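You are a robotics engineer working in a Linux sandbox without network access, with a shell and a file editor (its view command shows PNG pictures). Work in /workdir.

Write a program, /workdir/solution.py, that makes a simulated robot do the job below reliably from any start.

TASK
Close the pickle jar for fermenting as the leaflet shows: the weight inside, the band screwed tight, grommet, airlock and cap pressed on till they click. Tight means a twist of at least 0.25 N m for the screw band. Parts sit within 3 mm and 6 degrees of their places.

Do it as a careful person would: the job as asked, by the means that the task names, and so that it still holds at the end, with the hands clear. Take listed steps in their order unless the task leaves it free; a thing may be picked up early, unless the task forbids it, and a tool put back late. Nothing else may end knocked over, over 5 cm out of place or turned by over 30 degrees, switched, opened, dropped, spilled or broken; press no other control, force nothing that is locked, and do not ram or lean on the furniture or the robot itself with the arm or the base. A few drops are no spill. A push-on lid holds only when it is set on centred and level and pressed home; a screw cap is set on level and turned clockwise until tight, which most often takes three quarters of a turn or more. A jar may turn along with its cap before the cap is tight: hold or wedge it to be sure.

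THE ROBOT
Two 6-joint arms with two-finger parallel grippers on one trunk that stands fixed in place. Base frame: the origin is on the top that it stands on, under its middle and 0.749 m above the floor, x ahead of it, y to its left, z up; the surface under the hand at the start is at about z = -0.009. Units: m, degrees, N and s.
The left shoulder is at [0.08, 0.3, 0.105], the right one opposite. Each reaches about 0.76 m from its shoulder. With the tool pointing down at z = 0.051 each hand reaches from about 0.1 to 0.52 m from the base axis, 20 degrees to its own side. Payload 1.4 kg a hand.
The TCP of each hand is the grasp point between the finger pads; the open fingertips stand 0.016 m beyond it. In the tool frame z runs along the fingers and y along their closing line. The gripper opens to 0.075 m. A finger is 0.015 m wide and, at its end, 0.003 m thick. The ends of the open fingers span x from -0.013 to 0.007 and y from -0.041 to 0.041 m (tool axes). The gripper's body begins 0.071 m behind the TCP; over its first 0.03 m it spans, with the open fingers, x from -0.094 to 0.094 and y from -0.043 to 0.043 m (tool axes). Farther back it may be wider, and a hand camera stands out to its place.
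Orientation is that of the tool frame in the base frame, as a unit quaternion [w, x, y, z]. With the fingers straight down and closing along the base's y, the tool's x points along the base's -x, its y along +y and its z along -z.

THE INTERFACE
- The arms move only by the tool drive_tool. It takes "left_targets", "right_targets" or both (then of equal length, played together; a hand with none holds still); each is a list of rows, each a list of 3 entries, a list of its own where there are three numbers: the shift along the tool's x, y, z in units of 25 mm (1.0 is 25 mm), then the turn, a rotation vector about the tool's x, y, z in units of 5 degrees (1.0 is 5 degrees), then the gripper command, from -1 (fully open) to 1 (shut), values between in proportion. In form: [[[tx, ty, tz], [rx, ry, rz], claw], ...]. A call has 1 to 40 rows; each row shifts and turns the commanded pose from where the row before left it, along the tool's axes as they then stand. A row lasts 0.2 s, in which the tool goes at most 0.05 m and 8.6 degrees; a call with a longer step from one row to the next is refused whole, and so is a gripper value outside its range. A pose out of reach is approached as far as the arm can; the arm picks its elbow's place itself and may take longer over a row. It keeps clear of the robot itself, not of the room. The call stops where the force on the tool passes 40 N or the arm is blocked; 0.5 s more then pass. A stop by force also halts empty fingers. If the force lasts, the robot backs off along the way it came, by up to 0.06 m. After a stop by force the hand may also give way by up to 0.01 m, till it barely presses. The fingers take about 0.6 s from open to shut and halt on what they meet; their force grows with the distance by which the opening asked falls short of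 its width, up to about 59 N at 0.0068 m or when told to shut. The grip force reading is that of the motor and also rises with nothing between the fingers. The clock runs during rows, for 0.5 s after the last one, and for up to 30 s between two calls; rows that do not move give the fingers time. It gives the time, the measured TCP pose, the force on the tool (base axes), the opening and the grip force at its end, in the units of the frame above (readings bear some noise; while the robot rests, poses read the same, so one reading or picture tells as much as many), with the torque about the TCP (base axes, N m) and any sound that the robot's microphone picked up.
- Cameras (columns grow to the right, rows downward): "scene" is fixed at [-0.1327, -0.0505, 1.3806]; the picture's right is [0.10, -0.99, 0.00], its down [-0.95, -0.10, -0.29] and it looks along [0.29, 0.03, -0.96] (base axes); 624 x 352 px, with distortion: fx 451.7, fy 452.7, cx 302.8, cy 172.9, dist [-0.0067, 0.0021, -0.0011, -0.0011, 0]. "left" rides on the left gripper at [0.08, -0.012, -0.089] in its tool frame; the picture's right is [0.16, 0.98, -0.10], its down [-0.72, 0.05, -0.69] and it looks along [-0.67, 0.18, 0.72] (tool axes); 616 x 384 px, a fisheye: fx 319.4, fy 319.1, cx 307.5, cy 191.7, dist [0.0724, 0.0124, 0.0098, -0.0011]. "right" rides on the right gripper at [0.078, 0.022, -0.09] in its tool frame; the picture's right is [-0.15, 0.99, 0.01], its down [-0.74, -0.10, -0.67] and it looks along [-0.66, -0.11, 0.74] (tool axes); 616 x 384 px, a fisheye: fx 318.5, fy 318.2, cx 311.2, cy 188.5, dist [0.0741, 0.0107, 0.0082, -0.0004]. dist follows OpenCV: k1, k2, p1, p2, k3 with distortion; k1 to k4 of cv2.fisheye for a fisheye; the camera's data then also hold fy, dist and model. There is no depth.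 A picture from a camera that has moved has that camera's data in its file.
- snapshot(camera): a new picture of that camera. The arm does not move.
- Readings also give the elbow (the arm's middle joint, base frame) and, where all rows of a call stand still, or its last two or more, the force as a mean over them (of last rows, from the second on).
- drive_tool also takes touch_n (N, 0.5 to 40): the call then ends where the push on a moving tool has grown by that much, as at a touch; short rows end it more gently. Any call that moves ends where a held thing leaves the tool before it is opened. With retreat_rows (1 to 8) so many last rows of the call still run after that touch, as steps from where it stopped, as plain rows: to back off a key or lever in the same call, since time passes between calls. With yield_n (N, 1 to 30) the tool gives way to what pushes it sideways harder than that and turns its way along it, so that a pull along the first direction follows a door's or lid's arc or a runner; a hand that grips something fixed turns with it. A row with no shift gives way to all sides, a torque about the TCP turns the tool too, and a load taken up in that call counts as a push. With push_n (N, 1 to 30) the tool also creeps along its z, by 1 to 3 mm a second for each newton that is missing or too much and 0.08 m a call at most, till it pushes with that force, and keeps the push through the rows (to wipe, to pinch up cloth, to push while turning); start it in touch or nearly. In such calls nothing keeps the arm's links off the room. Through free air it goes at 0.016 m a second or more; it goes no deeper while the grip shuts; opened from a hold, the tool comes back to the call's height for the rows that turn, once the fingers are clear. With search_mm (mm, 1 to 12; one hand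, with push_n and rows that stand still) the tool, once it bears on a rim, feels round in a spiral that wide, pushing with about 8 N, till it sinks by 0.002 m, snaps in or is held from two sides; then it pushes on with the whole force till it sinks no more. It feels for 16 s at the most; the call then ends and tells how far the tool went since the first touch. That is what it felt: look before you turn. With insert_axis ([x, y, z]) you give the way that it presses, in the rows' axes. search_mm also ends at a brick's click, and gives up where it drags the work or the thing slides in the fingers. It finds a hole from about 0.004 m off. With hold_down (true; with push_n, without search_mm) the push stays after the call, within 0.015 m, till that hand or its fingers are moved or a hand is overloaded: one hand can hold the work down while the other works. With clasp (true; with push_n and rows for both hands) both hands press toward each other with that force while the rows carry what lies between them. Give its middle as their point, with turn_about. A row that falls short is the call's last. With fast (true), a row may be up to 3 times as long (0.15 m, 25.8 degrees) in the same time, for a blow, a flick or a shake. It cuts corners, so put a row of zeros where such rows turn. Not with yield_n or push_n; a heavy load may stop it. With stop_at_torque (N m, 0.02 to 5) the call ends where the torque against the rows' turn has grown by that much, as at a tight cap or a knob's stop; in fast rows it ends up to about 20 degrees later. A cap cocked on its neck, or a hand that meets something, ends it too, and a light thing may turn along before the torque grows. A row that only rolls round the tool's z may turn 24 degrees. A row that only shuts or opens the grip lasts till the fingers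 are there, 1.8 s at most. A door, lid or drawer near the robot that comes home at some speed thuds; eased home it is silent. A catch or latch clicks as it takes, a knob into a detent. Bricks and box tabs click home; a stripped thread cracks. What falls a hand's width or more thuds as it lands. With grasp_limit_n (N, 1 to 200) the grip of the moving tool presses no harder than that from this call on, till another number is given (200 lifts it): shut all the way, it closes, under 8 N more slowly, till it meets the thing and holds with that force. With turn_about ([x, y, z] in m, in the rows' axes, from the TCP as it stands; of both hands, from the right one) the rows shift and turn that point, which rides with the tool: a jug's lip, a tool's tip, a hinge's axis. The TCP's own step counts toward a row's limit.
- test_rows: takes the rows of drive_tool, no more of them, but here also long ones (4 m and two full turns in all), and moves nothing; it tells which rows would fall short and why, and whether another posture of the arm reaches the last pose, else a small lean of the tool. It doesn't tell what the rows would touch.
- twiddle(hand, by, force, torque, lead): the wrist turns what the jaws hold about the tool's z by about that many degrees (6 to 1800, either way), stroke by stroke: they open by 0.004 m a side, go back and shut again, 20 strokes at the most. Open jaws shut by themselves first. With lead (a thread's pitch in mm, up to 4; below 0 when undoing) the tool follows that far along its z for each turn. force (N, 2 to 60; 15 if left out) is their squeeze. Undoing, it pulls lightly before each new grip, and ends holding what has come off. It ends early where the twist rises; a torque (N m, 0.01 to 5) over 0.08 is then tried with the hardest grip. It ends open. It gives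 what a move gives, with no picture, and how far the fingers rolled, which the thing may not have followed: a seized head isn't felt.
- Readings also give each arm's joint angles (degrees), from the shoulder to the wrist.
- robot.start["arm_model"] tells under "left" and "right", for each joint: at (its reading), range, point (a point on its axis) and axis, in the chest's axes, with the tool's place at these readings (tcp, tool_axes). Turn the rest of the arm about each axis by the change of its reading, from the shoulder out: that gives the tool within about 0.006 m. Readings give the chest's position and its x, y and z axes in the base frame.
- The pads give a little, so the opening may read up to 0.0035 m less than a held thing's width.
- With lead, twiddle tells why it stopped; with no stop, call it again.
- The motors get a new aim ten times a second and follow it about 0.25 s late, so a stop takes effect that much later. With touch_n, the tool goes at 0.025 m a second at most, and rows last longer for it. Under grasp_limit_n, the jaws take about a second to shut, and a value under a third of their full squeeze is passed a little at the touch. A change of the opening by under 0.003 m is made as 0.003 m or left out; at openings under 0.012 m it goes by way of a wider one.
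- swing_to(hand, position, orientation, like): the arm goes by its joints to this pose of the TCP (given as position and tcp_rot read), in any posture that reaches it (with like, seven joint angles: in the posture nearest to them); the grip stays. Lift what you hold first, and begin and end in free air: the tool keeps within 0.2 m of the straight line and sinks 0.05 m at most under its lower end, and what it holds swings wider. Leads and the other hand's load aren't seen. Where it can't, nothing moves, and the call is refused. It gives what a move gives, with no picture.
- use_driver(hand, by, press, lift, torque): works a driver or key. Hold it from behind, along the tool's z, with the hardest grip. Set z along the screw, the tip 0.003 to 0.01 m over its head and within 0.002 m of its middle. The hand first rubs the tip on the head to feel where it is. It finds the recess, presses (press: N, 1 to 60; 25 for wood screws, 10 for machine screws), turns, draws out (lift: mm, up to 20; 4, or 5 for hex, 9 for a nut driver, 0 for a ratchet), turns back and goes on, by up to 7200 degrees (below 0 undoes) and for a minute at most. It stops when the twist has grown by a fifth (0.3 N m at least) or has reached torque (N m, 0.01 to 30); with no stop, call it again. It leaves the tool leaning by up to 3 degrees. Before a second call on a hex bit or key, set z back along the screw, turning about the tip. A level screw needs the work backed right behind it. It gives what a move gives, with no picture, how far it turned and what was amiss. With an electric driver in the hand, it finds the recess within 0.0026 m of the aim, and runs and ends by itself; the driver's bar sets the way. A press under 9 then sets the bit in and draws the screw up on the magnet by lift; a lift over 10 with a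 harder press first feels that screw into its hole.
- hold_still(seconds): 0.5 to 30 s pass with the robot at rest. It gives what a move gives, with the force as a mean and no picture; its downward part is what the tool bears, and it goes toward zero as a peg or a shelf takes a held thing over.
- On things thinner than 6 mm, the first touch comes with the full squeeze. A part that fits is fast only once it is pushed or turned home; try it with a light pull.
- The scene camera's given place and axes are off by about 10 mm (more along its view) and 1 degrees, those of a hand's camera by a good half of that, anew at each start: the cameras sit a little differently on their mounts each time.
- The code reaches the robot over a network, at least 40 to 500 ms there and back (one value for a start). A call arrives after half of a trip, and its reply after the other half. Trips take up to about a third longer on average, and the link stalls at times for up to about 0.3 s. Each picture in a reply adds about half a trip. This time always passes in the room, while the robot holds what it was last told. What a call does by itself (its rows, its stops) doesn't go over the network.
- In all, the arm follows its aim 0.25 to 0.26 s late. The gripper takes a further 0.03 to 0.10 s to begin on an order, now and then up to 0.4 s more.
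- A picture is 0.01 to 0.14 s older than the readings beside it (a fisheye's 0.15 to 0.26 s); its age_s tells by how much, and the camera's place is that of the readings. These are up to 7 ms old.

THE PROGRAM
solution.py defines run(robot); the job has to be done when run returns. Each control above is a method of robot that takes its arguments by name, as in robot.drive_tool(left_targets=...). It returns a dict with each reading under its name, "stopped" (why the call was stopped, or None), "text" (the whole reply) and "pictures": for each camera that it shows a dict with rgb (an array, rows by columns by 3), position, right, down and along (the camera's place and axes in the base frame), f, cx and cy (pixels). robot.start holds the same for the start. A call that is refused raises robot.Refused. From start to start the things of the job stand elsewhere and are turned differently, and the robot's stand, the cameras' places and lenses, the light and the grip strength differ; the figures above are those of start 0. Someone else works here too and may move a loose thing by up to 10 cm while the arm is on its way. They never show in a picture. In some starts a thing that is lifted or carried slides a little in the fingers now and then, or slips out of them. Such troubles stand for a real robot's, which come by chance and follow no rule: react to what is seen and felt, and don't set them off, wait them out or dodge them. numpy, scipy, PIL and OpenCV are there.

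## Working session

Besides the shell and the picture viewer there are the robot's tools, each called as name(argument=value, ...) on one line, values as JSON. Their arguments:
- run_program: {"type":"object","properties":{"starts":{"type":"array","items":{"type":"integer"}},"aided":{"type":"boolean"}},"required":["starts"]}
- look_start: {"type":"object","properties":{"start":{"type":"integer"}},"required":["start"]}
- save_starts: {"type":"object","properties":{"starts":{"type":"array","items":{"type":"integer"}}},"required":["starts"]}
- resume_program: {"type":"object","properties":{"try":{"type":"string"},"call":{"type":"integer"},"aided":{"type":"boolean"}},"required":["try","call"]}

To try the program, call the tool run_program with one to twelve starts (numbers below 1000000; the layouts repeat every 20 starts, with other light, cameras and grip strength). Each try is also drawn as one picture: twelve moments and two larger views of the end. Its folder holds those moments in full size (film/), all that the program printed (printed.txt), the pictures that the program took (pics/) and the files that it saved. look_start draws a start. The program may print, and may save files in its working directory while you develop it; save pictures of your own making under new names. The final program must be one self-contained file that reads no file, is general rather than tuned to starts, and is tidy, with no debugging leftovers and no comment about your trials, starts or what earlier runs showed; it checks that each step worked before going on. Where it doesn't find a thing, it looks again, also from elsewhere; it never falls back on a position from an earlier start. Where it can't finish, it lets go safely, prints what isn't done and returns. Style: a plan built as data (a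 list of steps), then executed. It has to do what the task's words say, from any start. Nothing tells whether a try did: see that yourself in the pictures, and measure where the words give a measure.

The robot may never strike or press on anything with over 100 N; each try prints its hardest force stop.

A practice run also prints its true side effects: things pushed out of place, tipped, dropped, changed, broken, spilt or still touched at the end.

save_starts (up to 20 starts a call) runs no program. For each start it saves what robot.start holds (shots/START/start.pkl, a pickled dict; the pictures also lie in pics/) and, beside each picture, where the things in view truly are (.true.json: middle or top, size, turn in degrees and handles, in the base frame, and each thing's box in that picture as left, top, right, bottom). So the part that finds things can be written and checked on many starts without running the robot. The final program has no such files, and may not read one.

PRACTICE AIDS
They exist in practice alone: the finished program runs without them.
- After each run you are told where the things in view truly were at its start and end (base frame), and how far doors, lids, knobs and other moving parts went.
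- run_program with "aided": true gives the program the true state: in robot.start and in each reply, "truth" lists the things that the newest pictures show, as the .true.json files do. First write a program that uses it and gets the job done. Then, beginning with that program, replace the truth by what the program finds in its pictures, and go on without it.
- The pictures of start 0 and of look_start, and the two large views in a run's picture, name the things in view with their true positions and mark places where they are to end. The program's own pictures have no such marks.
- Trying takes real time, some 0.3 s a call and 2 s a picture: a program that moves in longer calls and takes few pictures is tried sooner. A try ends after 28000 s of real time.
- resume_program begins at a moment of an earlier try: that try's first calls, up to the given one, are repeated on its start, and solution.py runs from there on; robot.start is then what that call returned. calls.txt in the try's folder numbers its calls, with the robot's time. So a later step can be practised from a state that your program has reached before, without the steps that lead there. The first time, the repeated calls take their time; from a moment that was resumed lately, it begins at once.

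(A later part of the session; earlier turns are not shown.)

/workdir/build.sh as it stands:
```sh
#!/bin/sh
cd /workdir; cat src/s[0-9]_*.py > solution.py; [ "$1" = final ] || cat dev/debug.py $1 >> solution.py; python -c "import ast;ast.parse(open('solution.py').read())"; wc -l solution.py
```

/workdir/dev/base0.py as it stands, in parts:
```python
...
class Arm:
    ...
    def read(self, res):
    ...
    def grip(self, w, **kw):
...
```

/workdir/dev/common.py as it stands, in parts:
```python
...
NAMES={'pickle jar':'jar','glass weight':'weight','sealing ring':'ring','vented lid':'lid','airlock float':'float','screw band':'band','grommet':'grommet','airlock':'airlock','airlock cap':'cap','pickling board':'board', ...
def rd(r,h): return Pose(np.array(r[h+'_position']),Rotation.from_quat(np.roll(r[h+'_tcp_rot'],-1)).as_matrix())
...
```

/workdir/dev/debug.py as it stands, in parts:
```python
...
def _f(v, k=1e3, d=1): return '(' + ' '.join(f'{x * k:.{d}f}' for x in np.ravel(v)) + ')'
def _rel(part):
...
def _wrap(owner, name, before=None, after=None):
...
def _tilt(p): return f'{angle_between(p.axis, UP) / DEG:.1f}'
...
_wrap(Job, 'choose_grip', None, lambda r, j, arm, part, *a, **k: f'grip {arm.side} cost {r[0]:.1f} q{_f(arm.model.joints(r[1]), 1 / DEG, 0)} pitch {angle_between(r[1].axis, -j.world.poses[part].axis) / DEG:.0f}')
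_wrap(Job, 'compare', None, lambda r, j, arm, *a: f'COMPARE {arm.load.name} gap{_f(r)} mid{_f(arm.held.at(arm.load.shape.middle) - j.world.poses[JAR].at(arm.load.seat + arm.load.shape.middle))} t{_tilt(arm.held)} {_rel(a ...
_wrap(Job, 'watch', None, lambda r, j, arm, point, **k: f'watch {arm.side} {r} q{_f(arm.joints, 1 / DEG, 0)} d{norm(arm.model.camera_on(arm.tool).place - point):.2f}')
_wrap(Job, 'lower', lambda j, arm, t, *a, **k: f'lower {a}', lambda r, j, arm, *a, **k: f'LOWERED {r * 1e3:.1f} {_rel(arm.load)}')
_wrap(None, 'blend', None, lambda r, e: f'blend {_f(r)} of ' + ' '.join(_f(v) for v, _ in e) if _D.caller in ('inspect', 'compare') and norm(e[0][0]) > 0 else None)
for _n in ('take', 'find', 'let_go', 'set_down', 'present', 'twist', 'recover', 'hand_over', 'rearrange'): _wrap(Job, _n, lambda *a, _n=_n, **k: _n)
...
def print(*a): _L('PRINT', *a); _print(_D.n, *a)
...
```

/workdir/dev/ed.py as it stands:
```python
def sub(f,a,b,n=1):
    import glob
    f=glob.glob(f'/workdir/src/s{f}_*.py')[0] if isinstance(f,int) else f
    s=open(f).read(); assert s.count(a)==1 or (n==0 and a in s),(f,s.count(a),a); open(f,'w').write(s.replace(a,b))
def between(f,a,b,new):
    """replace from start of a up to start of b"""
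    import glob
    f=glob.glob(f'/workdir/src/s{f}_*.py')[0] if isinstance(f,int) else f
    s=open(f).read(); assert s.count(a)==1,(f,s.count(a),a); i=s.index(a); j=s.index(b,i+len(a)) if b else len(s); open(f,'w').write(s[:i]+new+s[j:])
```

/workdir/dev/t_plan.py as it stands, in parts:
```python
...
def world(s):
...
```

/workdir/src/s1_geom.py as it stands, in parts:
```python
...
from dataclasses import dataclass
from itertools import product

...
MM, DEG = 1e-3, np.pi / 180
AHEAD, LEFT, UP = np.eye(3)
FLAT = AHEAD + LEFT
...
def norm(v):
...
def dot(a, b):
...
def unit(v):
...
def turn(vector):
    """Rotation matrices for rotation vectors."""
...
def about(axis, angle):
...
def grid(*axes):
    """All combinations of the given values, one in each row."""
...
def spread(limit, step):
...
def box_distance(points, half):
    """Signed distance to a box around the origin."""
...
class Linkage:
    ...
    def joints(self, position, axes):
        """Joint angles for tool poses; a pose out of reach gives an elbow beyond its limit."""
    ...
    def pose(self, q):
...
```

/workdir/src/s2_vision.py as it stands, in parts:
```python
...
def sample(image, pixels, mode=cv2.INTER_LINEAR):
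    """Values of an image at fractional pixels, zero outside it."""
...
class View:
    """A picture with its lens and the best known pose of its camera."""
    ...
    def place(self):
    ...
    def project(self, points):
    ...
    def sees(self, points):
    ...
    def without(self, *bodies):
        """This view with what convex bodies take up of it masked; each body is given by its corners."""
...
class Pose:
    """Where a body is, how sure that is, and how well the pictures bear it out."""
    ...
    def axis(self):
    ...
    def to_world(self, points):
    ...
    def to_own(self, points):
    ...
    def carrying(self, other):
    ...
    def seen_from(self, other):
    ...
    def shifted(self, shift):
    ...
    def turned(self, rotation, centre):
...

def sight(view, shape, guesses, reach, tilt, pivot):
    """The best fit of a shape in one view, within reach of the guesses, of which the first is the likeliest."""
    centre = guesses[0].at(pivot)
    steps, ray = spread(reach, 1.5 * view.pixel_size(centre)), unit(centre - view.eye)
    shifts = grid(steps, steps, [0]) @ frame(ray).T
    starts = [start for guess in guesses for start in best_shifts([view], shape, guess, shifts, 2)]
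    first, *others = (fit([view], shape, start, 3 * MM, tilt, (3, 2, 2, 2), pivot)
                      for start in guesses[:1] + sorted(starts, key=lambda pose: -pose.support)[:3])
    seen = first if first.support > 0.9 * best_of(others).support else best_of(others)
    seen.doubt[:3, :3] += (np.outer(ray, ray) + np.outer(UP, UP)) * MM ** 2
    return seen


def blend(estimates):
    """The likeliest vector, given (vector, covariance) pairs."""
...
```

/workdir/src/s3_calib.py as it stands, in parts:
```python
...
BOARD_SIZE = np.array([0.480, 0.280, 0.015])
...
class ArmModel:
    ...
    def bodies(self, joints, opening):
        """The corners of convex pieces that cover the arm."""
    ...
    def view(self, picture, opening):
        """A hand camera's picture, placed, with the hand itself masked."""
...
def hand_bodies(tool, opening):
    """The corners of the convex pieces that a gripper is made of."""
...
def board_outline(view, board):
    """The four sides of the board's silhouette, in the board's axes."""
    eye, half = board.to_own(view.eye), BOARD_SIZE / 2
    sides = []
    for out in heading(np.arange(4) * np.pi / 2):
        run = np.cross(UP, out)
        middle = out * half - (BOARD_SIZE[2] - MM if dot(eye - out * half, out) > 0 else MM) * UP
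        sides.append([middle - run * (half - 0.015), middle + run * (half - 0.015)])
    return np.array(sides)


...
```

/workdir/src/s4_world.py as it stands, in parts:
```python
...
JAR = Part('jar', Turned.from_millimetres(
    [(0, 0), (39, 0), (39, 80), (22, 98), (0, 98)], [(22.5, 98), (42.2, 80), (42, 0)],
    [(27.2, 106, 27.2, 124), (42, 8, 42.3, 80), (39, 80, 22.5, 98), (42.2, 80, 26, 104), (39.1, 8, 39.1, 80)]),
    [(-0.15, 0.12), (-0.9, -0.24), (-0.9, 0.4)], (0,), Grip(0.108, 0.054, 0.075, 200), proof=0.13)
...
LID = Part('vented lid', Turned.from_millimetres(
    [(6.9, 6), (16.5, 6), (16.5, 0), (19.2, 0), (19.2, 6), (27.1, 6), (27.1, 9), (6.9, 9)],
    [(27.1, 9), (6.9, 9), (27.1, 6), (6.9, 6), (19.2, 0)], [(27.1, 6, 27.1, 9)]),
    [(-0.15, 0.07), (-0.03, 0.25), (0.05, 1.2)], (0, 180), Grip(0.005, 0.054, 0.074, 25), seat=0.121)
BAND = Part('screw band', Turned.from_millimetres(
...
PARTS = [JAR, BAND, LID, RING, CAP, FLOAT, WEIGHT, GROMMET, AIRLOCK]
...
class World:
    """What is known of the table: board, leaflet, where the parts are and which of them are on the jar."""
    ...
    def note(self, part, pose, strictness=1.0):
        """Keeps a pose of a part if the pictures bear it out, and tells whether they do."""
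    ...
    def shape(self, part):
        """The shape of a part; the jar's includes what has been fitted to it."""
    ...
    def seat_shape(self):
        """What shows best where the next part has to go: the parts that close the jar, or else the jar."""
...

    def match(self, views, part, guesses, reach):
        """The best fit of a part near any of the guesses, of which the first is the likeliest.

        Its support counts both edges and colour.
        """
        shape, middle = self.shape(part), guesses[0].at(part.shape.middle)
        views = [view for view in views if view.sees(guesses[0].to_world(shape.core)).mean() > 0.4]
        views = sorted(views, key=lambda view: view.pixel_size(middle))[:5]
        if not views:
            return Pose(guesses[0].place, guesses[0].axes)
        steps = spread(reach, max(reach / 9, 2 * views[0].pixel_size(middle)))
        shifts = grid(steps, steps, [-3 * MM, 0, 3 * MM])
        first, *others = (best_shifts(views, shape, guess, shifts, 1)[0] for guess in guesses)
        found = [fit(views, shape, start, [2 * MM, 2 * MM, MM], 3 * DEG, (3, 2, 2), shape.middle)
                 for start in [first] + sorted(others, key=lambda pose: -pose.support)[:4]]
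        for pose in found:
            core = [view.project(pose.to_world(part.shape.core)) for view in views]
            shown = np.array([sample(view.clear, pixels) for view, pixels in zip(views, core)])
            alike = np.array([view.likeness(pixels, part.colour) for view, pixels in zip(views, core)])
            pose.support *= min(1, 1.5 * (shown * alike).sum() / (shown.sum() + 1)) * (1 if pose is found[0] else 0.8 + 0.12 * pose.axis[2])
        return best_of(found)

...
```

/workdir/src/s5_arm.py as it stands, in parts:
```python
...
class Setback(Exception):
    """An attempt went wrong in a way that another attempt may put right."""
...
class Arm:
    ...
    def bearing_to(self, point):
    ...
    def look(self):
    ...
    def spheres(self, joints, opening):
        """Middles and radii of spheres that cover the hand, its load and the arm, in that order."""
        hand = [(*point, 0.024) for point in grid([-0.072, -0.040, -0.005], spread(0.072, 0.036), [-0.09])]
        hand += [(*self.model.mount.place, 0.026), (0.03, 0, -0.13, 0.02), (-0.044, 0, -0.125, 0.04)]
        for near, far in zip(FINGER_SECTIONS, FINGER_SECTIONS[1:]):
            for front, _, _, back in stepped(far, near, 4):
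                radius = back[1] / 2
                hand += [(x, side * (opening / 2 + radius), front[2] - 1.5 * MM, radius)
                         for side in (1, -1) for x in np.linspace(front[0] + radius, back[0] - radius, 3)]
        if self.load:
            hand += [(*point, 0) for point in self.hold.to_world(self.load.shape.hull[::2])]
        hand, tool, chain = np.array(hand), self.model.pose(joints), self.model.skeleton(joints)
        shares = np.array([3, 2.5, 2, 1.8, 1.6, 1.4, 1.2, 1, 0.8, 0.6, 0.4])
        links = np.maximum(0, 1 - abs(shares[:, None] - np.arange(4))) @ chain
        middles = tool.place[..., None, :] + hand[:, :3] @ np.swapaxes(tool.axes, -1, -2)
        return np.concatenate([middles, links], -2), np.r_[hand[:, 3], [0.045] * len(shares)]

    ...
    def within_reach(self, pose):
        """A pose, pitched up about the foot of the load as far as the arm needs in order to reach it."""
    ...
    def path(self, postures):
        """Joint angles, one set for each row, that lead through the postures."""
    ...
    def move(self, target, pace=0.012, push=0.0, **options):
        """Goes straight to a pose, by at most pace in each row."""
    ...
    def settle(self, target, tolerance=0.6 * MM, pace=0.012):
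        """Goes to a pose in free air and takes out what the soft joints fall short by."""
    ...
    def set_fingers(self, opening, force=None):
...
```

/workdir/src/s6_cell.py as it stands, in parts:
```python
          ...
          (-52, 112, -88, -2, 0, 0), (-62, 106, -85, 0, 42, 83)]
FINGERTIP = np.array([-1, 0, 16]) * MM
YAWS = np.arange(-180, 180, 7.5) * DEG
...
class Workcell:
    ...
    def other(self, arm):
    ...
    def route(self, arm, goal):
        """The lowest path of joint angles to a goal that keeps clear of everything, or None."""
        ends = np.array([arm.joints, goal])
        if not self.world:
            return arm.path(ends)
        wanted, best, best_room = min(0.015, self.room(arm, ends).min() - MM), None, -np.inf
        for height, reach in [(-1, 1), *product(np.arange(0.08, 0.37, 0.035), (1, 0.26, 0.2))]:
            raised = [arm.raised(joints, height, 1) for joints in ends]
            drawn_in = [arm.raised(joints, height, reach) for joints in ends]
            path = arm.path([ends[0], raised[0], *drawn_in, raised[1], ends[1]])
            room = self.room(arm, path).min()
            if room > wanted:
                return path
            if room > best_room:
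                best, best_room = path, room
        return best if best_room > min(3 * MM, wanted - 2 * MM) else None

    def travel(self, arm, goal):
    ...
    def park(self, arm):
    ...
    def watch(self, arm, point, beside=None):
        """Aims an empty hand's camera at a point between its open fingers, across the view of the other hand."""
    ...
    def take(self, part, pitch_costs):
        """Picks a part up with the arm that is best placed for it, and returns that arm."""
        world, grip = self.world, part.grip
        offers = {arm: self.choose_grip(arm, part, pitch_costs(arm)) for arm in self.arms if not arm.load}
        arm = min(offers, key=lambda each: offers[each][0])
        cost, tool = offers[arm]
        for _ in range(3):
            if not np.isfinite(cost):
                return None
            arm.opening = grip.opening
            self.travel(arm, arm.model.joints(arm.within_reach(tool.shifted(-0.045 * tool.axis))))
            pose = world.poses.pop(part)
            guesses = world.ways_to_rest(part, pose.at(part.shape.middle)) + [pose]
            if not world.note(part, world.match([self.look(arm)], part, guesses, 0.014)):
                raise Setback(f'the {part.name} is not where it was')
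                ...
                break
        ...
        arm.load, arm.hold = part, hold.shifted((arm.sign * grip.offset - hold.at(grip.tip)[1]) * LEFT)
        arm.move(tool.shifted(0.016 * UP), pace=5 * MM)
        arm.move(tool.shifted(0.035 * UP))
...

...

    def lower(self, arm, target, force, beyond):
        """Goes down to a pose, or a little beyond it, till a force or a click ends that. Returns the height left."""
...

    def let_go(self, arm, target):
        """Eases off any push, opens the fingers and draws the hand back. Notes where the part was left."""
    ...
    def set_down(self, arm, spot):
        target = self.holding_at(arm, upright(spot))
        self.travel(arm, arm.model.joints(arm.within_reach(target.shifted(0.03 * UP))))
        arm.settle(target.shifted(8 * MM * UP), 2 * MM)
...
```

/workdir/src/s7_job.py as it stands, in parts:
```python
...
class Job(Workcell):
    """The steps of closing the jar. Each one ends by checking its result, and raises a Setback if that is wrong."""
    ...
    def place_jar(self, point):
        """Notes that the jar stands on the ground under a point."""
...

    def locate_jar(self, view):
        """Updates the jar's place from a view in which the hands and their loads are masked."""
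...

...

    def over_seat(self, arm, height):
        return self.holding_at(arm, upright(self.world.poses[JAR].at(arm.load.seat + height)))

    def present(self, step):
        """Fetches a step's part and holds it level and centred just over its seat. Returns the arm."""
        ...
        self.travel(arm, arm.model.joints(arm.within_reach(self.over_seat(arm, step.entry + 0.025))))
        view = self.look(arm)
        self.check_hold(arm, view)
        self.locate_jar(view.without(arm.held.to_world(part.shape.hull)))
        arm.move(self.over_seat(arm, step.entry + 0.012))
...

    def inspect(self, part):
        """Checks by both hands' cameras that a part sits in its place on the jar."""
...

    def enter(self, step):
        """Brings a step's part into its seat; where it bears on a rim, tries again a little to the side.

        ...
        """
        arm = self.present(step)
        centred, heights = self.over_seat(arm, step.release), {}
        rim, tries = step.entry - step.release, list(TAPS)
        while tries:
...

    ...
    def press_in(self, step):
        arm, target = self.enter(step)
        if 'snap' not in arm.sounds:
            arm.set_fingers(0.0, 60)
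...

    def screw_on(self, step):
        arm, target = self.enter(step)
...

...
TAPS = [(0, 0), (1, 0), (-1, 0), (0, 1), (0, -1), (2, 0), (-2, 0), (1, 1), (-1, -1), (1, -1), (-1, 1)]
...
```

View /workdir/v/a.png

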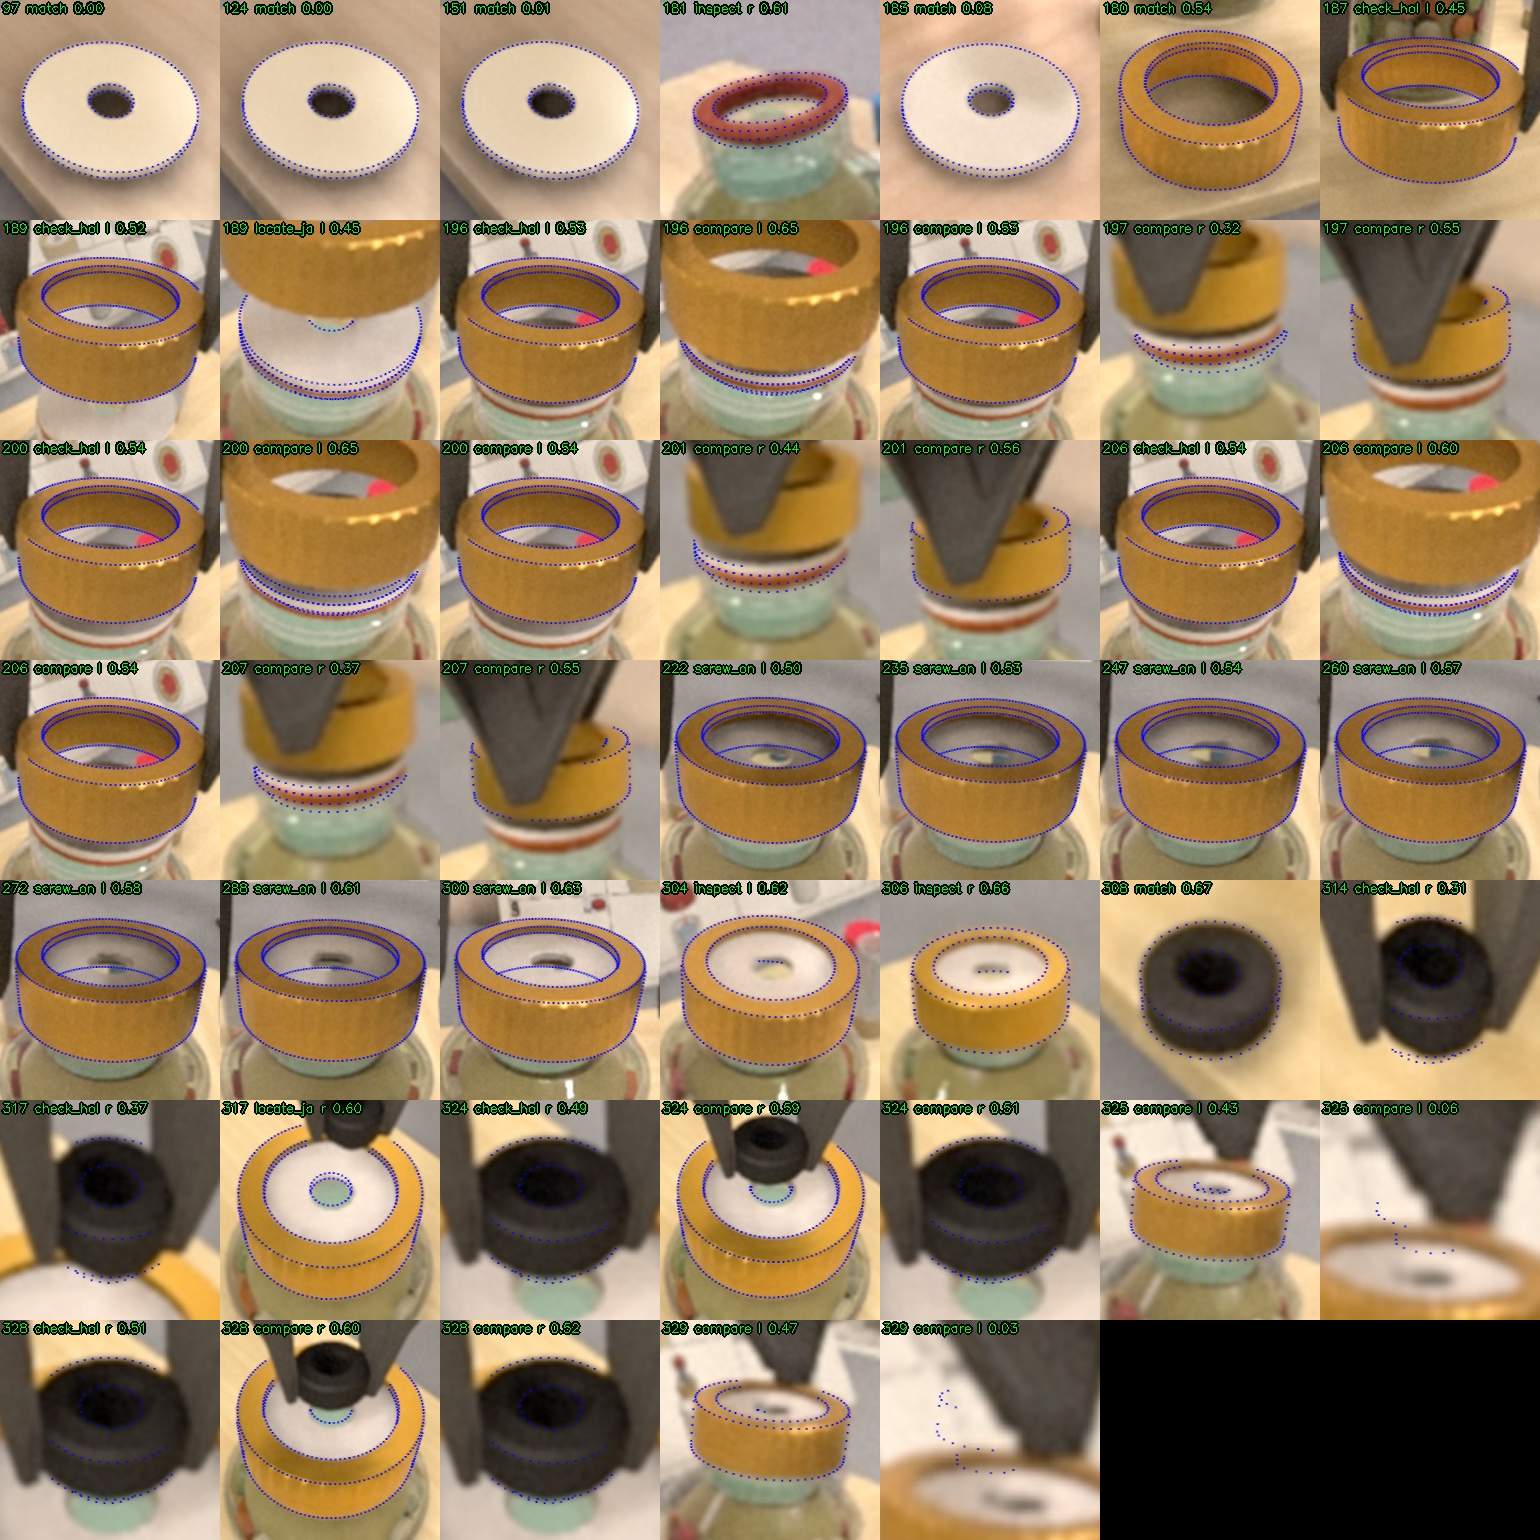

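```bash
cd /workdir/dev && cat >> common.py <<'EOF'
class Fake:
    class Refused(Exception): pass
BY={p.name:p for p in PARTS}; BY['pickle jar']=JAR
def _p(x): return x and Pose(*x)
def rundir(run,s): return f'/workdir/runs/{run:03d}_start{s}'
class Replay:
    def __init__(self,run,s=None):
        self.dir=rundir(run,s) if s is not None else run; self.rec=pickle.load(open(self.dir+'/rec.pkl','rb')); self.looks=pickle.load(open(self.dir+'/looks.pkl','rb'))
        self.files=sorted((f for f in glob.glob(self.dir+'/pics/*.png') if not f.split('/')[-1].startswith('000_')),key=lambda f:int(f.split('/')[-1].split('_')[0]))
        r=Fake(); r.start=self.rec[0][2]
        for c,p in r.start['pictures'].items(): p['rgb']=cv2.imread(f'{self.dir}/pics/000_{c}.png')[...,::-1]
        self.job=Job(r); self.name=self.dir.split('/')[-1].replace('_start',':')
    def at(self,n):
        L=n if isinstance(n,dict) else next(l for l in self.looks if l['n']==n); J=self.job
        for a in J.arms:
            d=L['arms'][a.side]; a.reading=_p(d['reading']); a.width=a.opening=d['width']; a.load=BY.get(d['load']); a.hold=_p(d['hold']); a.model.errors=d['errors']; a.model.cast=d['cast']
        J.scene_camera.errors,J.scene_camera.cast=L['scene']
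        w=L['world']
        if w:
            W=J.world=World.__new__(World); W.board=_p(w['board']); W.leaflet=_p(w['leaflet']); W.table=W.board.place[2]-BOARD_SIZE[2]; W.poses={BY[k]:_p(v) for k,v in w['poses'].items()}; W.fitted=[BY[k] for k in w['fitted']]
        pic=dict(self.rec[L['n']][2]['pictures'][L['side']]); f=self.files[L['pic']-1]; assert L['side'] in f; pic['rgb']=cv2.imread(f)[...,::-1]
        arm={a.side:a for a in J.arms}.get(L['side'])
        v=arm.model.view(pic,arm.width) if arm else View(pic,J.scene_camera)
        v.arms=[b for e in J.arms for b in e.model.bodies(e.joints,e.width)[:2 if e is arm else None]]
        v.arm=arm; v.T={NAMES.get(k,k):t for k,t in L['truth'].items()}; v.L=L
        return v
def rundirs(*runs): return [d for r in runs for d in sorted(glob.glob(f'/workdir/runs/{r:03d}_start*')) if os.path.exists(d+'/looks.pkl')]
EOF
cat > t_c2.py <<'EOF'
exec(open('common.py').read())
for s in (19,18):
    R=Replay(14,s)
    for L in R.looks[11:45:2]:
        v=R.at(L); W=R.job.world; board=W.board
        spots = grid(spread(0.30, 0.01), spread(0.19, 0.01), [0]); beyond = box_distance(spots[:, :2], BOARD_SIZE[:2] / 2)
        P=[board.to_world(spots[beyond < -0.01]), board.to_world(spots[beyond > 0.015] - BOARD_SIZE * UP)]
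        o=[]
        for p in P:
            p=p[v.sees(p)>.9]; o+=[len(p),np.median(sample(v.tones,v.project(p)),0)-v.source.cast if len(p) else None]
        if LID in W.poses and v.sees(W.poses[LID].place)>.5: o+=['lid',np.median(sample(v.tones,v.project(W.poses[LID].to_world(LID.shape.core))),0)-v.source.cast]
        print(s,L['n'],L['side'][0],L['caller'],*o,v.image.mean((0,1)).round())
EOF
python t_c2.py; grep -h -A8 "lower (4" ../runs/014*/log.txt | grep LOWERED
```

```text
19 29 l take 219 [ 0.04 -0.09  0.25] 227 [-0.03  0.07 -0.33] [110.  94.  82.]
19 39 l present 575 [ 0.04 -0.09  0.13] 333 [-0.04 -0.   -0.26] [116. 101.  87.]
19 55 l inspect 600 [ 0.04 -0.09  0.15] 334 [-0.04  0.01 -0.22] [116. 101.  88.]
19 59 l take 170 [ 0.05 -0.1   0.24] 231 [-0.04  0.07 -0.26] [114.  98.  86.]
19 76 l present 584 [ 0.04 -0.09  0.19] 334 [-0.03  0.02 -0.19] [125. 107.  94.]
19 93 l inspect 607 [ 0.04 -0.09  0.15] 339 [-0.04  0.03 -0.2 ] [117. 101.  88.]
19 97 l take 508 [ 0.04 -0.09  0.28] 300 [-0.04  0.08 -0.2 ] [110.  95.  83.]
19 99 l find 508 [ 0.04 -0.09  0.29] 300 [-0.04  0.08 -0.18] [112.  97.  85.]
19 102 l find 1183 [ 0.04 -0.07  0.24] 460 [-0.04  0.08 -0.2 ] [121. 106.  93.]
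19 106 l find 1108 [ 0.04 -0.09  0.32] 504 [-0.04  0.08 -0.12] [135. 118. 102.]
19 110 l find 860 [ 0.04 -0.08  0.22] 461 [-0.04  0.08 -0.21] [132. 115. 102.]
19 115 r find 988 [ 0.04 -0.09  0.22] 470 [-0.04  0.1  -0.24] [138. 116.  93.]
19 119 r find 1168 [ 0.04 -0.11  0.22] 600 [-0.04  0.1  -0.15] [133. 111.  88.]
19 124 l take 510 [ 0.04 -0.09  0.36] 299 [-0.04  0.08 -0.12] [119. 103.  91.]
19 126 l find 510 [ 0.04 -0.09  0.3 ] 299 [-0.04  0.08 -0.18] [112.  97.  85.]
19 129 l find 1179 [ 0.04 -0.07  0.27] 439 [-0.04  0.08 -0.17] [125. 109.  96.]
19 133 l find 1109 [ 0.04 -0.09  0.25] 506 [-0.04  0.08 -0.18] [127. 110.  96.]
18 29 l take 330 [ 0.06 -0.13  0.1 ] 334 [-0.06  0.11 -0.3 ] [95. 81. 71.]
18 51 l take 562 [ 0.06 -0.13  0.25] 289 [ 0.    0.07 -0.27] [95. 80. 68.]
18 60 l present 354 [ 0.07 -0.13  0.16] 299 [-0.07  0.08 -0.24] lid [-0.08  0.03  0.27] [97. 83. 74.]
18 69 l compare 399 [ 0.06 -0.13  0.1 ] 302 [-0.07  0.05 -0.26] lid [-0.08  0.02  0.25] [91. 77. 68.]
18 129 l inspect 539 [ 0.07 -0.13  0.06] 314 [-0.07  0.1  -0.29] lid [-0.08  0.03  0.23] [85. 72. 63.]
18 133 l take 581 [ 0.08 -0.13  0.08] 284 [-0.06  0.08 -0.22] lid [-0.08  0.02  0.16] [92. 75. 65.]
18 153 l check_hold 564 [ 0.08 -0.13  0.  ] 289 [-0.07  0.04 -0.21] lid [-0.07  0.01  0.18] [94. 77. 66.]
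18 162 l compare 425 [ 0.06 -0.13  0.14] 303 [-0.06  0.05 -0.23] lid [-0.08  0.02  0.27] [96. 81. 72.]
18 179 l inspect 524 [ 0.07 -0.13  0.16] 318 [-0.07  0.11 -0.19] lid [-0.08  0.03  0.32] [93. 79. 70.]
18 183 l take 539 [ 0.08 -0.13  0.01] 249 [-0.05  0.02 -0.29] [98. 80. 67.]
18 185 l find 539 [ 0.07 -0.13  0.09] 249 [-0.05  0.03 -0.22] [107.  87.  73.]
18 188 l find 765 [ 0.06 -0.12  0.31] 366 [-0.07  0.13 -0.17] [102.  88.  77.]
18 192 l find 1072 [ 0.06 -0.13  0.31] 451 [-0.05  0.11 -0.16] [113.  97.  83.]
18 196 l find 811 [ 0.07 -0.12  0.25] 438 [-0.06  0.13 -0.19] [118. 100.  90.]
18 214 r check_hold 692 [ 0.06 -0.14  0.22] 309 [-0.05  0.12 -0.18] [101.  87.  74.]
18 221 r compare 952 [ 0.06 -0.14  0.11] 513 [-0.06  0.13 -0.28] [85. 75. 67.]
18 234 r inspect 1011 [ 0.07 -0.14  0.16] 546 [-0.06  0.13 -0.24] lid [-0.04 -0.06 -0.16] [86. 76. 69.]
 108    LOWERED 2.6 
 148    LOWERED 2.2 
 102    LOWERED 2.3 
 148    LOWERED 1.1 
 137    LOWERED 7.9 
 147    LOWERED 3.0 
 206    LOWERED 2.2 
  67    LOWERED 1.8 
```

```bash
cd /workdir/dev && cat > t_slip.py <<'EOF'
exec(open('common.py').read())
for d in [d for r in map(int,sys.argv[1:]) for d in sorted(glob.glob(f'/workdir/runs/{r:03d}_start*'))]:
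    rec=pickle.load(open(d+'/rec.pkl','rb')); last={}; still={}; claw={'left':-1,'right':-1}; nm=d.split('/')[-1]
    for i,(n,k,r) in enumerate(rec):
        if isinstance(r,str) or 'left_position' not in r: continue
        for h in claw:
            if h+'_targets' in k: claw[h]=k[h+'_targets'][-1][2]
        if r.get('stopped') and 'left the' in r['stopped']: print(nm,i,'LEFT TOOL')
        for t in r.get('truth',[]):
            if t['name'] not in BY: continue
            held=[h for h in claw if claw[h]>.99 and r[h+'_gripper_width']>.003 and norm(rd(r,h).to_own(np.array(t['centre'])))<(.075 if 'jar' in t['name'] else .04)]
            if held:
                h=held[0]; x=rd(r,h).to_own(np.array(t['centre']))*1e3; p=last.get(t['name'])
                if p is not None and norm(x-p[0])>2.0 and norm(np.array(t['centre'])-p[2])>.003 and r[h+'_force'][2]<5: print(nm,i,t['name'],'slid',(x-p[0]).round(1),'tilt',p[1],t['tilt'],'moved',(norm(np.array(t['centre'])-p[2])*1e3).round())
                last[t['name']]=(x,t['tilt'],np.array(t['centre'])); still.pop(t['name'],None)
            else:
                p=last.pop(t['name'],None); q=still.get(t['name'])
                if p is not None and norm(p[2]-t['centre'])>.025: print(nm,i,t['name'],'FELL',p[2],t['centre'],t['tilt'],r.get('heard'),r.get('stopped'))
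                if q is not None and norm(q-t['centre'])>.008: print(nm,i,t['name'],'MOVED',((t['centre']-q)*1e3).round(),t['tilt'],'hand dist',min(norm(rd(r,h).place-q) for h in claw).round(3),'t',r['time_s'])
                still[t['name']]=np.array(t['centre'])
EOF
python t_slip.py 12 13 14
```

```text
012_start1 37 pickle jar slid [-3.4 -3.6  2.3] tilt 1 1 moved 118.0
012_start1 61 glass weight slid [ -3.8 -12.6   2.3] tilt 0 2 moved 406.0
012_start1 120 sealing ring slid [-2.2 -9.7  2.6] tilt 0 0 moved 282.0
012_start1 150 vented lid slid [-2.7 -6.9  1.7] tilt 0 0 moved 245.0
012_start1 196 vented lid slid [ 0.1 20.5 -6.4] tilt 0 27 moved 472.0
012_start19 37 glass weight slid [ 0.2 -1.4  1.8] tilt 1 2 moved 10.0
012_start19 40 glass weight slid [4.5 2.1 2.2] tilt 2 4 moved 438.0
012_start19 50 glass weight slid [-0.1  2.3 -0.9] tilt 7 4 moved 17.0
012_start19 54 glass weight slid [-2.2 -4.4 -0.2] tilt 1 25 moved 520.0
013_start1 37 pickle jar slid [-3.  -2.6  1.5] tilt 0 1 moved 117.0
013_start1 49 glass weight MOVED [-68. -10.   0.] 0 hand dist 0.06 t 130.9
013_start1 54 glass weight MOVED [-24.  -4.   0.] 0 hand dist 0.336 t 138.5
013_start14 63 glass weight slid [-1.4 -2.  -0.2] tilt 1 5 moved 155.0
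013_start18 37 pickle jar slid [-1.5 -6.   3.9] tilt 1 0 moved 266.0
013_start18 61 glass weight slid [-2.7 -6.8  5.4] tilt 0 0 moved 375.0
013_start19 38 glass weight slid [4.1 0.7 1.5] tilt 0 0 moved 434.0
014_start1 37 pickle jar slid [-2.5 -3.2  2.3] tilt 0 2 moved 120.0
014_start1 60 glass weight slid [ -4.3 -13.5   2.2] tilt 1 0 moved 406.0
014_start1 116 sealing ring slid [ -3.2 -10.    2.4] tilt 0 1 moved 280.0
014_start1 155 vented lid slid [-2.9 -7.9  1.5] tilt 0 0 moved 244.0
014_start1 189 screw band slid [ -2.3 -13.1   2.8] tilt 0 0 moved 364.0
014_start14 37 pickle jar slid [0.2 2.1 0.3] tilt 0 2 moved 74.0
014_start14 64 glass weight slid [ 1.3 -1.4 -0.8] tilt 2 1 moved 159.0
014_start14 108 sealing ring slid [-0.4  2.1  0.8] tilt 0 0 moved 14.0
014_start14 112 sealing ring FELL [0.43 0.17 0.04] [0.3, 0.011, 0.162] 1 None None
014_start14 114 sealing ring MOVED [ -3.  -6. -11.] 1 hand dist 0.043 t 214.6
014_start14 116 sealing ring MOVED [  0.   0. -10.] 2 hand dist 0.038 t 220.7
014_start14 157 vented lid slid [ 4.6  2.4 -0.8] tilt 0 0 moved 183.0
014_start14 188 screw band slid [ 5.4 -5.  -1.3] tilt 0 0 moved 161.0
014_start14 316 grommet slid [ 0.3  5.4 -0.1] tilt 1 1 moved 215.0
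014_start14 346 grommet slid [2.4 1.3 5.1] tilt 1 1 moved 30.0
014_start14 379 grommet slid [1.7 0.1 5.1] tilt 1 1 moved 29.0
014_start14 407 grommet slid [2.  0.6 4.3] tilt 1 1 moved 31.0
014_start14 409 grommet slid [ 6.5 19.4  2.8] tilt 1 21 moved 462.0
014_start18 34 pickle jar slid [0.7 1.8 1.8] tilt 0 1 moved 9.0
014_start18 37 pickle jar slid [-0.8 -4.6  4.6] tilt 1 1 moved 291.0
014_start18 59 glass weight slid [-2.5 -5.2  6.4] tilt 0 1 moved 405.0
014_start18 125 glass weight FELL [ 0.24 -0.09  0.15] [0.239, -0.086, 0.122] 0 None None
014_start18 155 sealing ring slid [-0.2 -5.2  3.4] tilt 1 1 moved 169.0
014_start18 215 vented lid slid [-2.8 -1.9 -0.8] tilt 0 0 moved 210.0
014_start18 246 screw band slid [-2.6 -8.   5.7] tilt 0 1 moved 414.0
014_start18 385 grommet slid [-2.8 -4.4  2.7] tilt 0 0 moved 219.0
014_start18 418 grommet slid [ 3.2 -0.3  6.3] tilt 2 1 moved 27.0
014_start18 453 grommet slid [ 3.5 -0.6  5.5] tilt 2 1 moved 27.0
014_start18 489 grommet slid [ 2.9 -1.6  7.5] tilt 1 1 moved 28.0
014_start18 490 grommet slid [ 1.2 13.  -6.5] tilt 1 17 moved 548.0
014_start19 38 glass weight slid [4.4 0.8 1.1] tilt 0 1 moved 433.0
014_start19 75 sealing ring slid [5.  3.6 1.3] tilt 1 1 moved 474.0
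```

```bash
cd /workdir/dev && python - <<'EOF'
from ed import *
sub(2,'''    seen.doubt[:3, :3] += (np.outer(ray, ray) + np.outer(UP, UP)) * MM ** 2
''','''    seen.doubt[:3, :3] += scatter(ray, 0.25 * MM * norm(centre - view.eye) / shape.radius) + scatter(UP, MM, 0.1 * MM)
''')
sub(2,'''def sight(''','''def scatter(direction, lengthwise, across=0.0):
    """The covariance of an error that has one size along a direction and another across it."""
    return across ** 2 * np.eye(3) + (lengthwise ** 2 - across ** 2) * np.outer(direction, direction)


def sight(''')
sub(3,"(BOARD_SIZE[2] - MM if dot(eye - out * half, out) > 0 else MM) * UP","(BOARD_SIZE[2] - 2 * MM) * (dot(eye - out * half, out) > 0) * UP")
sub(4,"[(-0.15, 0.07), (-0.03, 0.25), (0.05, 1.2)]","[(-0.18, 0.08), (-0.12, 0.28), (0.0, 1.2)]")
sub(4,"def match(self, views, part, guesses, reach):","def match(self, views, part, guesses, reach, benefit=0.0):")
sub(4,"Its support counts both edges and colour.","Its support counts both edges and colour; benefit is the share of it that a wrong colour leaves.")
sub(4,"pose.support *= min(1, 1.5 * (shown","pose.support *= min(1, benefit + 1.5 * (shown")
sub(6,"part, guesses, 0.014))","part, guesses, 0.014, 0.7))")
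sub(6,"FINGERTIP = np.array([-1, 0, 16]) * MM","FINGERTIP = np.array([-1, 0, 17.5]) * MM")
sub(5,"hand = [(*point, 0.024) for point in","hand = [(*point, 0.029) for point in")
sub(6,'''        cost, tool = offers[arm]
''','''        cost, tool = offers[arm]
        self.park(self.other(arm))
''')
between(6,"        arm.move(tool.shifted(0.016 * UP), pace=5 * MM)","    def lower(",'''        arm.move(tool.shifted(0.014 * UP), pace=5 * MM)
        if part is not JAR:
            arm.move(tool.shifted(0.03 * UP))
        self.check_hold(arm, self.look(arm), lengthwise=0.5 * MM, across=4 * MM)
        return arm

    def check_hold(self, arm, view, lengthwise=3 * MM, across=0.4 * MM):
        """Sees how the part sits between the fingers, given how far it may have slid along and across its axis."""
        part, tool, held = arm.load, arm.tool, arm.held
        swings = turn(grid(spread(12, 12) if part.grip.offset else [0], spread(16, 4), [0]) * DEG)
        guesses = [held] + [tool.carrying(arm.hold.turned(each, FINGERTIP)) for each in swings]
        tip = part.grip.tip
        seen = sight(view, part.shape, guesses, 6 * MM, part.grip.play, tip)
        if seen.support > part.proof:
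            place = blend([(seen.at(tip), seen.doubt[:3, :3]), (held.at(tip), scatter(held.axis, lengthwise, across))])
            arm.hold = seen.shifted(place - seen.at(tip)).seen_from(tool)

''')
sub(6,"self.travel(arm, arm.model.joints(arm.within_reach(target.shifted(0.03 * UP))))","self.travel(arm, arm.model.joints(arm.within_reach(target.shifted(0.014 * UP))))")
sub(6,"product(np.arange(0.08, 0.37, 0.035), (1, 0.26, 0.2))","product(np.arange(lowest + 0.02, 0.37, 0.025), (1, 0.26, 0.2))")
sub(6,"        for height, reach in [(-1, 1)","        lowest = arm.model.pose(ends).place[:, 2].min()\n        for height, reach in [(-1, 1)")
between(7,"    def locate_jar(","    def over_seat(",'''    def sight_seat(self, arm, watcher, reach):
        """Where a hand's camera shows the jar's top to be, as measured from the held part, and how sure that is."""
        part, shape, jar = arm.load, self.world.seat_shape(), self.world.poses[JAR]
        view = self.look(watcher).without(*hand_bodies(arm.tool, arm.width))
        if watcher is arm:
            self.check_hold(arm, view)
        seat = sight(view.without(arm.held.to_world(part.shape.hull)), shape, [jar], reach, 0.3 * DEG, shape.height)
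        top = seat.at(shape.height)
        if seat.support < JAR.proof:
            return []
        if watcher is arm:
            return [(top, seat.doubt[:3, :3] + scatter(unit(top - view.eye), 1.5 * MM))]
        held = sight(view, part.shape, [arm.held.shifted(top - jar.at(shape.height))], 5 * MM, 2 * part.grip.play, 0.0)
        return [(top + arm.held.place - held.place, (seat.doubt + held.doubt)[:3, :3])] * (held.support > part.proof)

''')
between(7,"        view = self.look(arm)\n        self.check_hold(arm, view)\n        self.locate","    def inspect(",'''        sightings = self.sight_seat(arm, arm, 0.015)
        if not sightings:
            del world.poses[JAR]
            raise Setback('the jar is not where it was')
        self.place_jar(blend(sightings))
        sightings = [(world.poses[JAR].at(world.seat_shape().height), scatter(UP, 1.5 * MM, 2 * MM))]
        arm.move(self.over_seat(arm, step.entry + 0.012))
        watched = self.watch(self.other(arm), world.poses[JAR].at(part.seat + step.entry), beside=arm)
        for _ in range(3):
            arm.settle(self.over_seat(arm, step.entry + 7 * MM), MM)
            for watcher in [arm, self.other(arm)][:1 + watched]:
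                sightings += self.sight_seat(arm, watcher, 7 * MM)
            self.place_jar(blend(sightings))
            if norm((arm.held.place - world.poses[JAR].place) * FLAT) < 1.5 * MM:
                break
        return arm

''')
between(7,"    def enter(","    def screw_on(",'''    def seek(self, arm, step):
        """Lowers the held part, and where it bears on a rim tries again a little to the side.

        Yields the pose that was aimed for whenever the part seems to be in.
        """
        centred, heights = self.over_seat(arm, step.release), {}
        rim, taps = step.entry - step.release, list(TAPS)
        for _ in TAPS:
            tap = taps.pop(0)
            target = centred.shifted(about(UP, arm.bearing_to(centred.place)) @ [*tap, 0] * MM)
            clear = max(heights.values(), default=rim + MM) + 3 * MM
            if heights:
                arm.move(arm.tool.shifted((target.place - arm.tool.place + clear) * UP))
            arm.settle(target.shifted(clear * UP), 0.5 * MM)
            heights[tap] = height = self.lower(arm, target, 5, MM)
            if 'snap' in arm.sounds or height < max(rim, *heights.values()) - 2.5 * MM:
                yield target
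            elif height > min(heights.values()) + 2.5 * MM:
                taps.insert(0, min(heights, key=heights.get))
        raise Setback(f'the {step.part.name} does not go in')

    def lay_in(self, step):
        arm = self.present(step)
        self.let_go(arm, next(self.seek(arm, step)))
        self.inspect(step.part)

    def press_in(self, step):
        arm = self.present(step)
        for target in islice(self.seek(arm, step), 2):
            if 'snap' not in arm.sounds:
                arm.set_fingers(0.0, 60)
                self.lower(arm, target, 30, 8 * MM)
            if 'snap' in arm.sounds:
                self.let_go(arm, target)
                return self.inspect(step.part)
        raise Setback(f'the {step.part.name} did not click')

''')
sub(7,"        arm, target = self.enter(step)\n","        arm = self.present(step)\n        target = next(self.seek(arm, step))\n")
sub(1,"import product","import islice, product")
between('debug.py',"_wrap(Job, 'compare'","_wrap(Job, 'watch'",'''_wrap(Job, 'sight_seat', None, lambda r, j, arm, w, *a: f'SEAT {arm.load.name} {"own" if w is arm else "side"} ' + (f'mid{_f(arm.held.at(arm.load.shape.middle) - r[0][0] - (arm.load.seat + arm.load.shape.middle - j.world.seat_shape().height) * UP)}' if r else 'none') + f' t{_tilt(arm.held)} {_rel(arm.load)}')
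_wrap(Job, 'check_hold', None, lambda r, j, arm, *a, **k: f'hold {arm.load.name} {_f(arm.hold.at(arm.load.grip.tip) - FINGERTIP)} ax{_f(arm.hold.axis[:2], 1 / DEG)}')
''')
sub('debug.py',"in ('inspect', 'compare')","== 'inspect'")
EOF
sed -i 's/\] \* (held.support > part.proof)/] * int(held.support > part.proof)/' ../src/s7_job.py
cat > t_aa.py <<'EOF'
exec(open('common.py').read())
R=Replay(14,1); v=R.at(285); J=R.job
for n in (286,288):
    for a in J.arms: a.note(R.rec[n][2])
    a,b=J.arms; A,ra=a.spheres(a.joints,a.width); B,rb=b.spheres(b.joints,b.width); D=cdist(A,B)-ra[:,None]-rb; i,j=np.unravel_index(D.argmin(),D.shape)
    print(D.min(),a.tool.to_own(A[i]),b.tool.to_own(B[j]),a.joints/DEG,b.joints/DEG,a.model.errors[8:11]*1e3,b.model.errors[8:11]*1e3)
EOF
python t_aa.py; cd ..; ./build.sh
```

```text
0.023563040068643067 [-0.05 -0.05 -0.04] [-0.07  0.04 -0.09] [-59.02  90.34 -73.56  -0.84  -0.29  -0.55] [  57.84  109.15 -109.39   20.75    1.48   -1.65] [-2.86  2.23  0.69] [ 4.98 -3.1   0.11]
0.023664848979586258 [-0.05 -0.05 -0.04] [-0.07  0.04 -0.09] [-59.02  90.34 -73.56  -0.84  -0.29  -0.55] [  57.93  109.27 -109.46   20.8     1.39   -1.57] [-2.86  2.23  0.69] [ 4.98 -3.1   0.11]
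1708 solution.py
```

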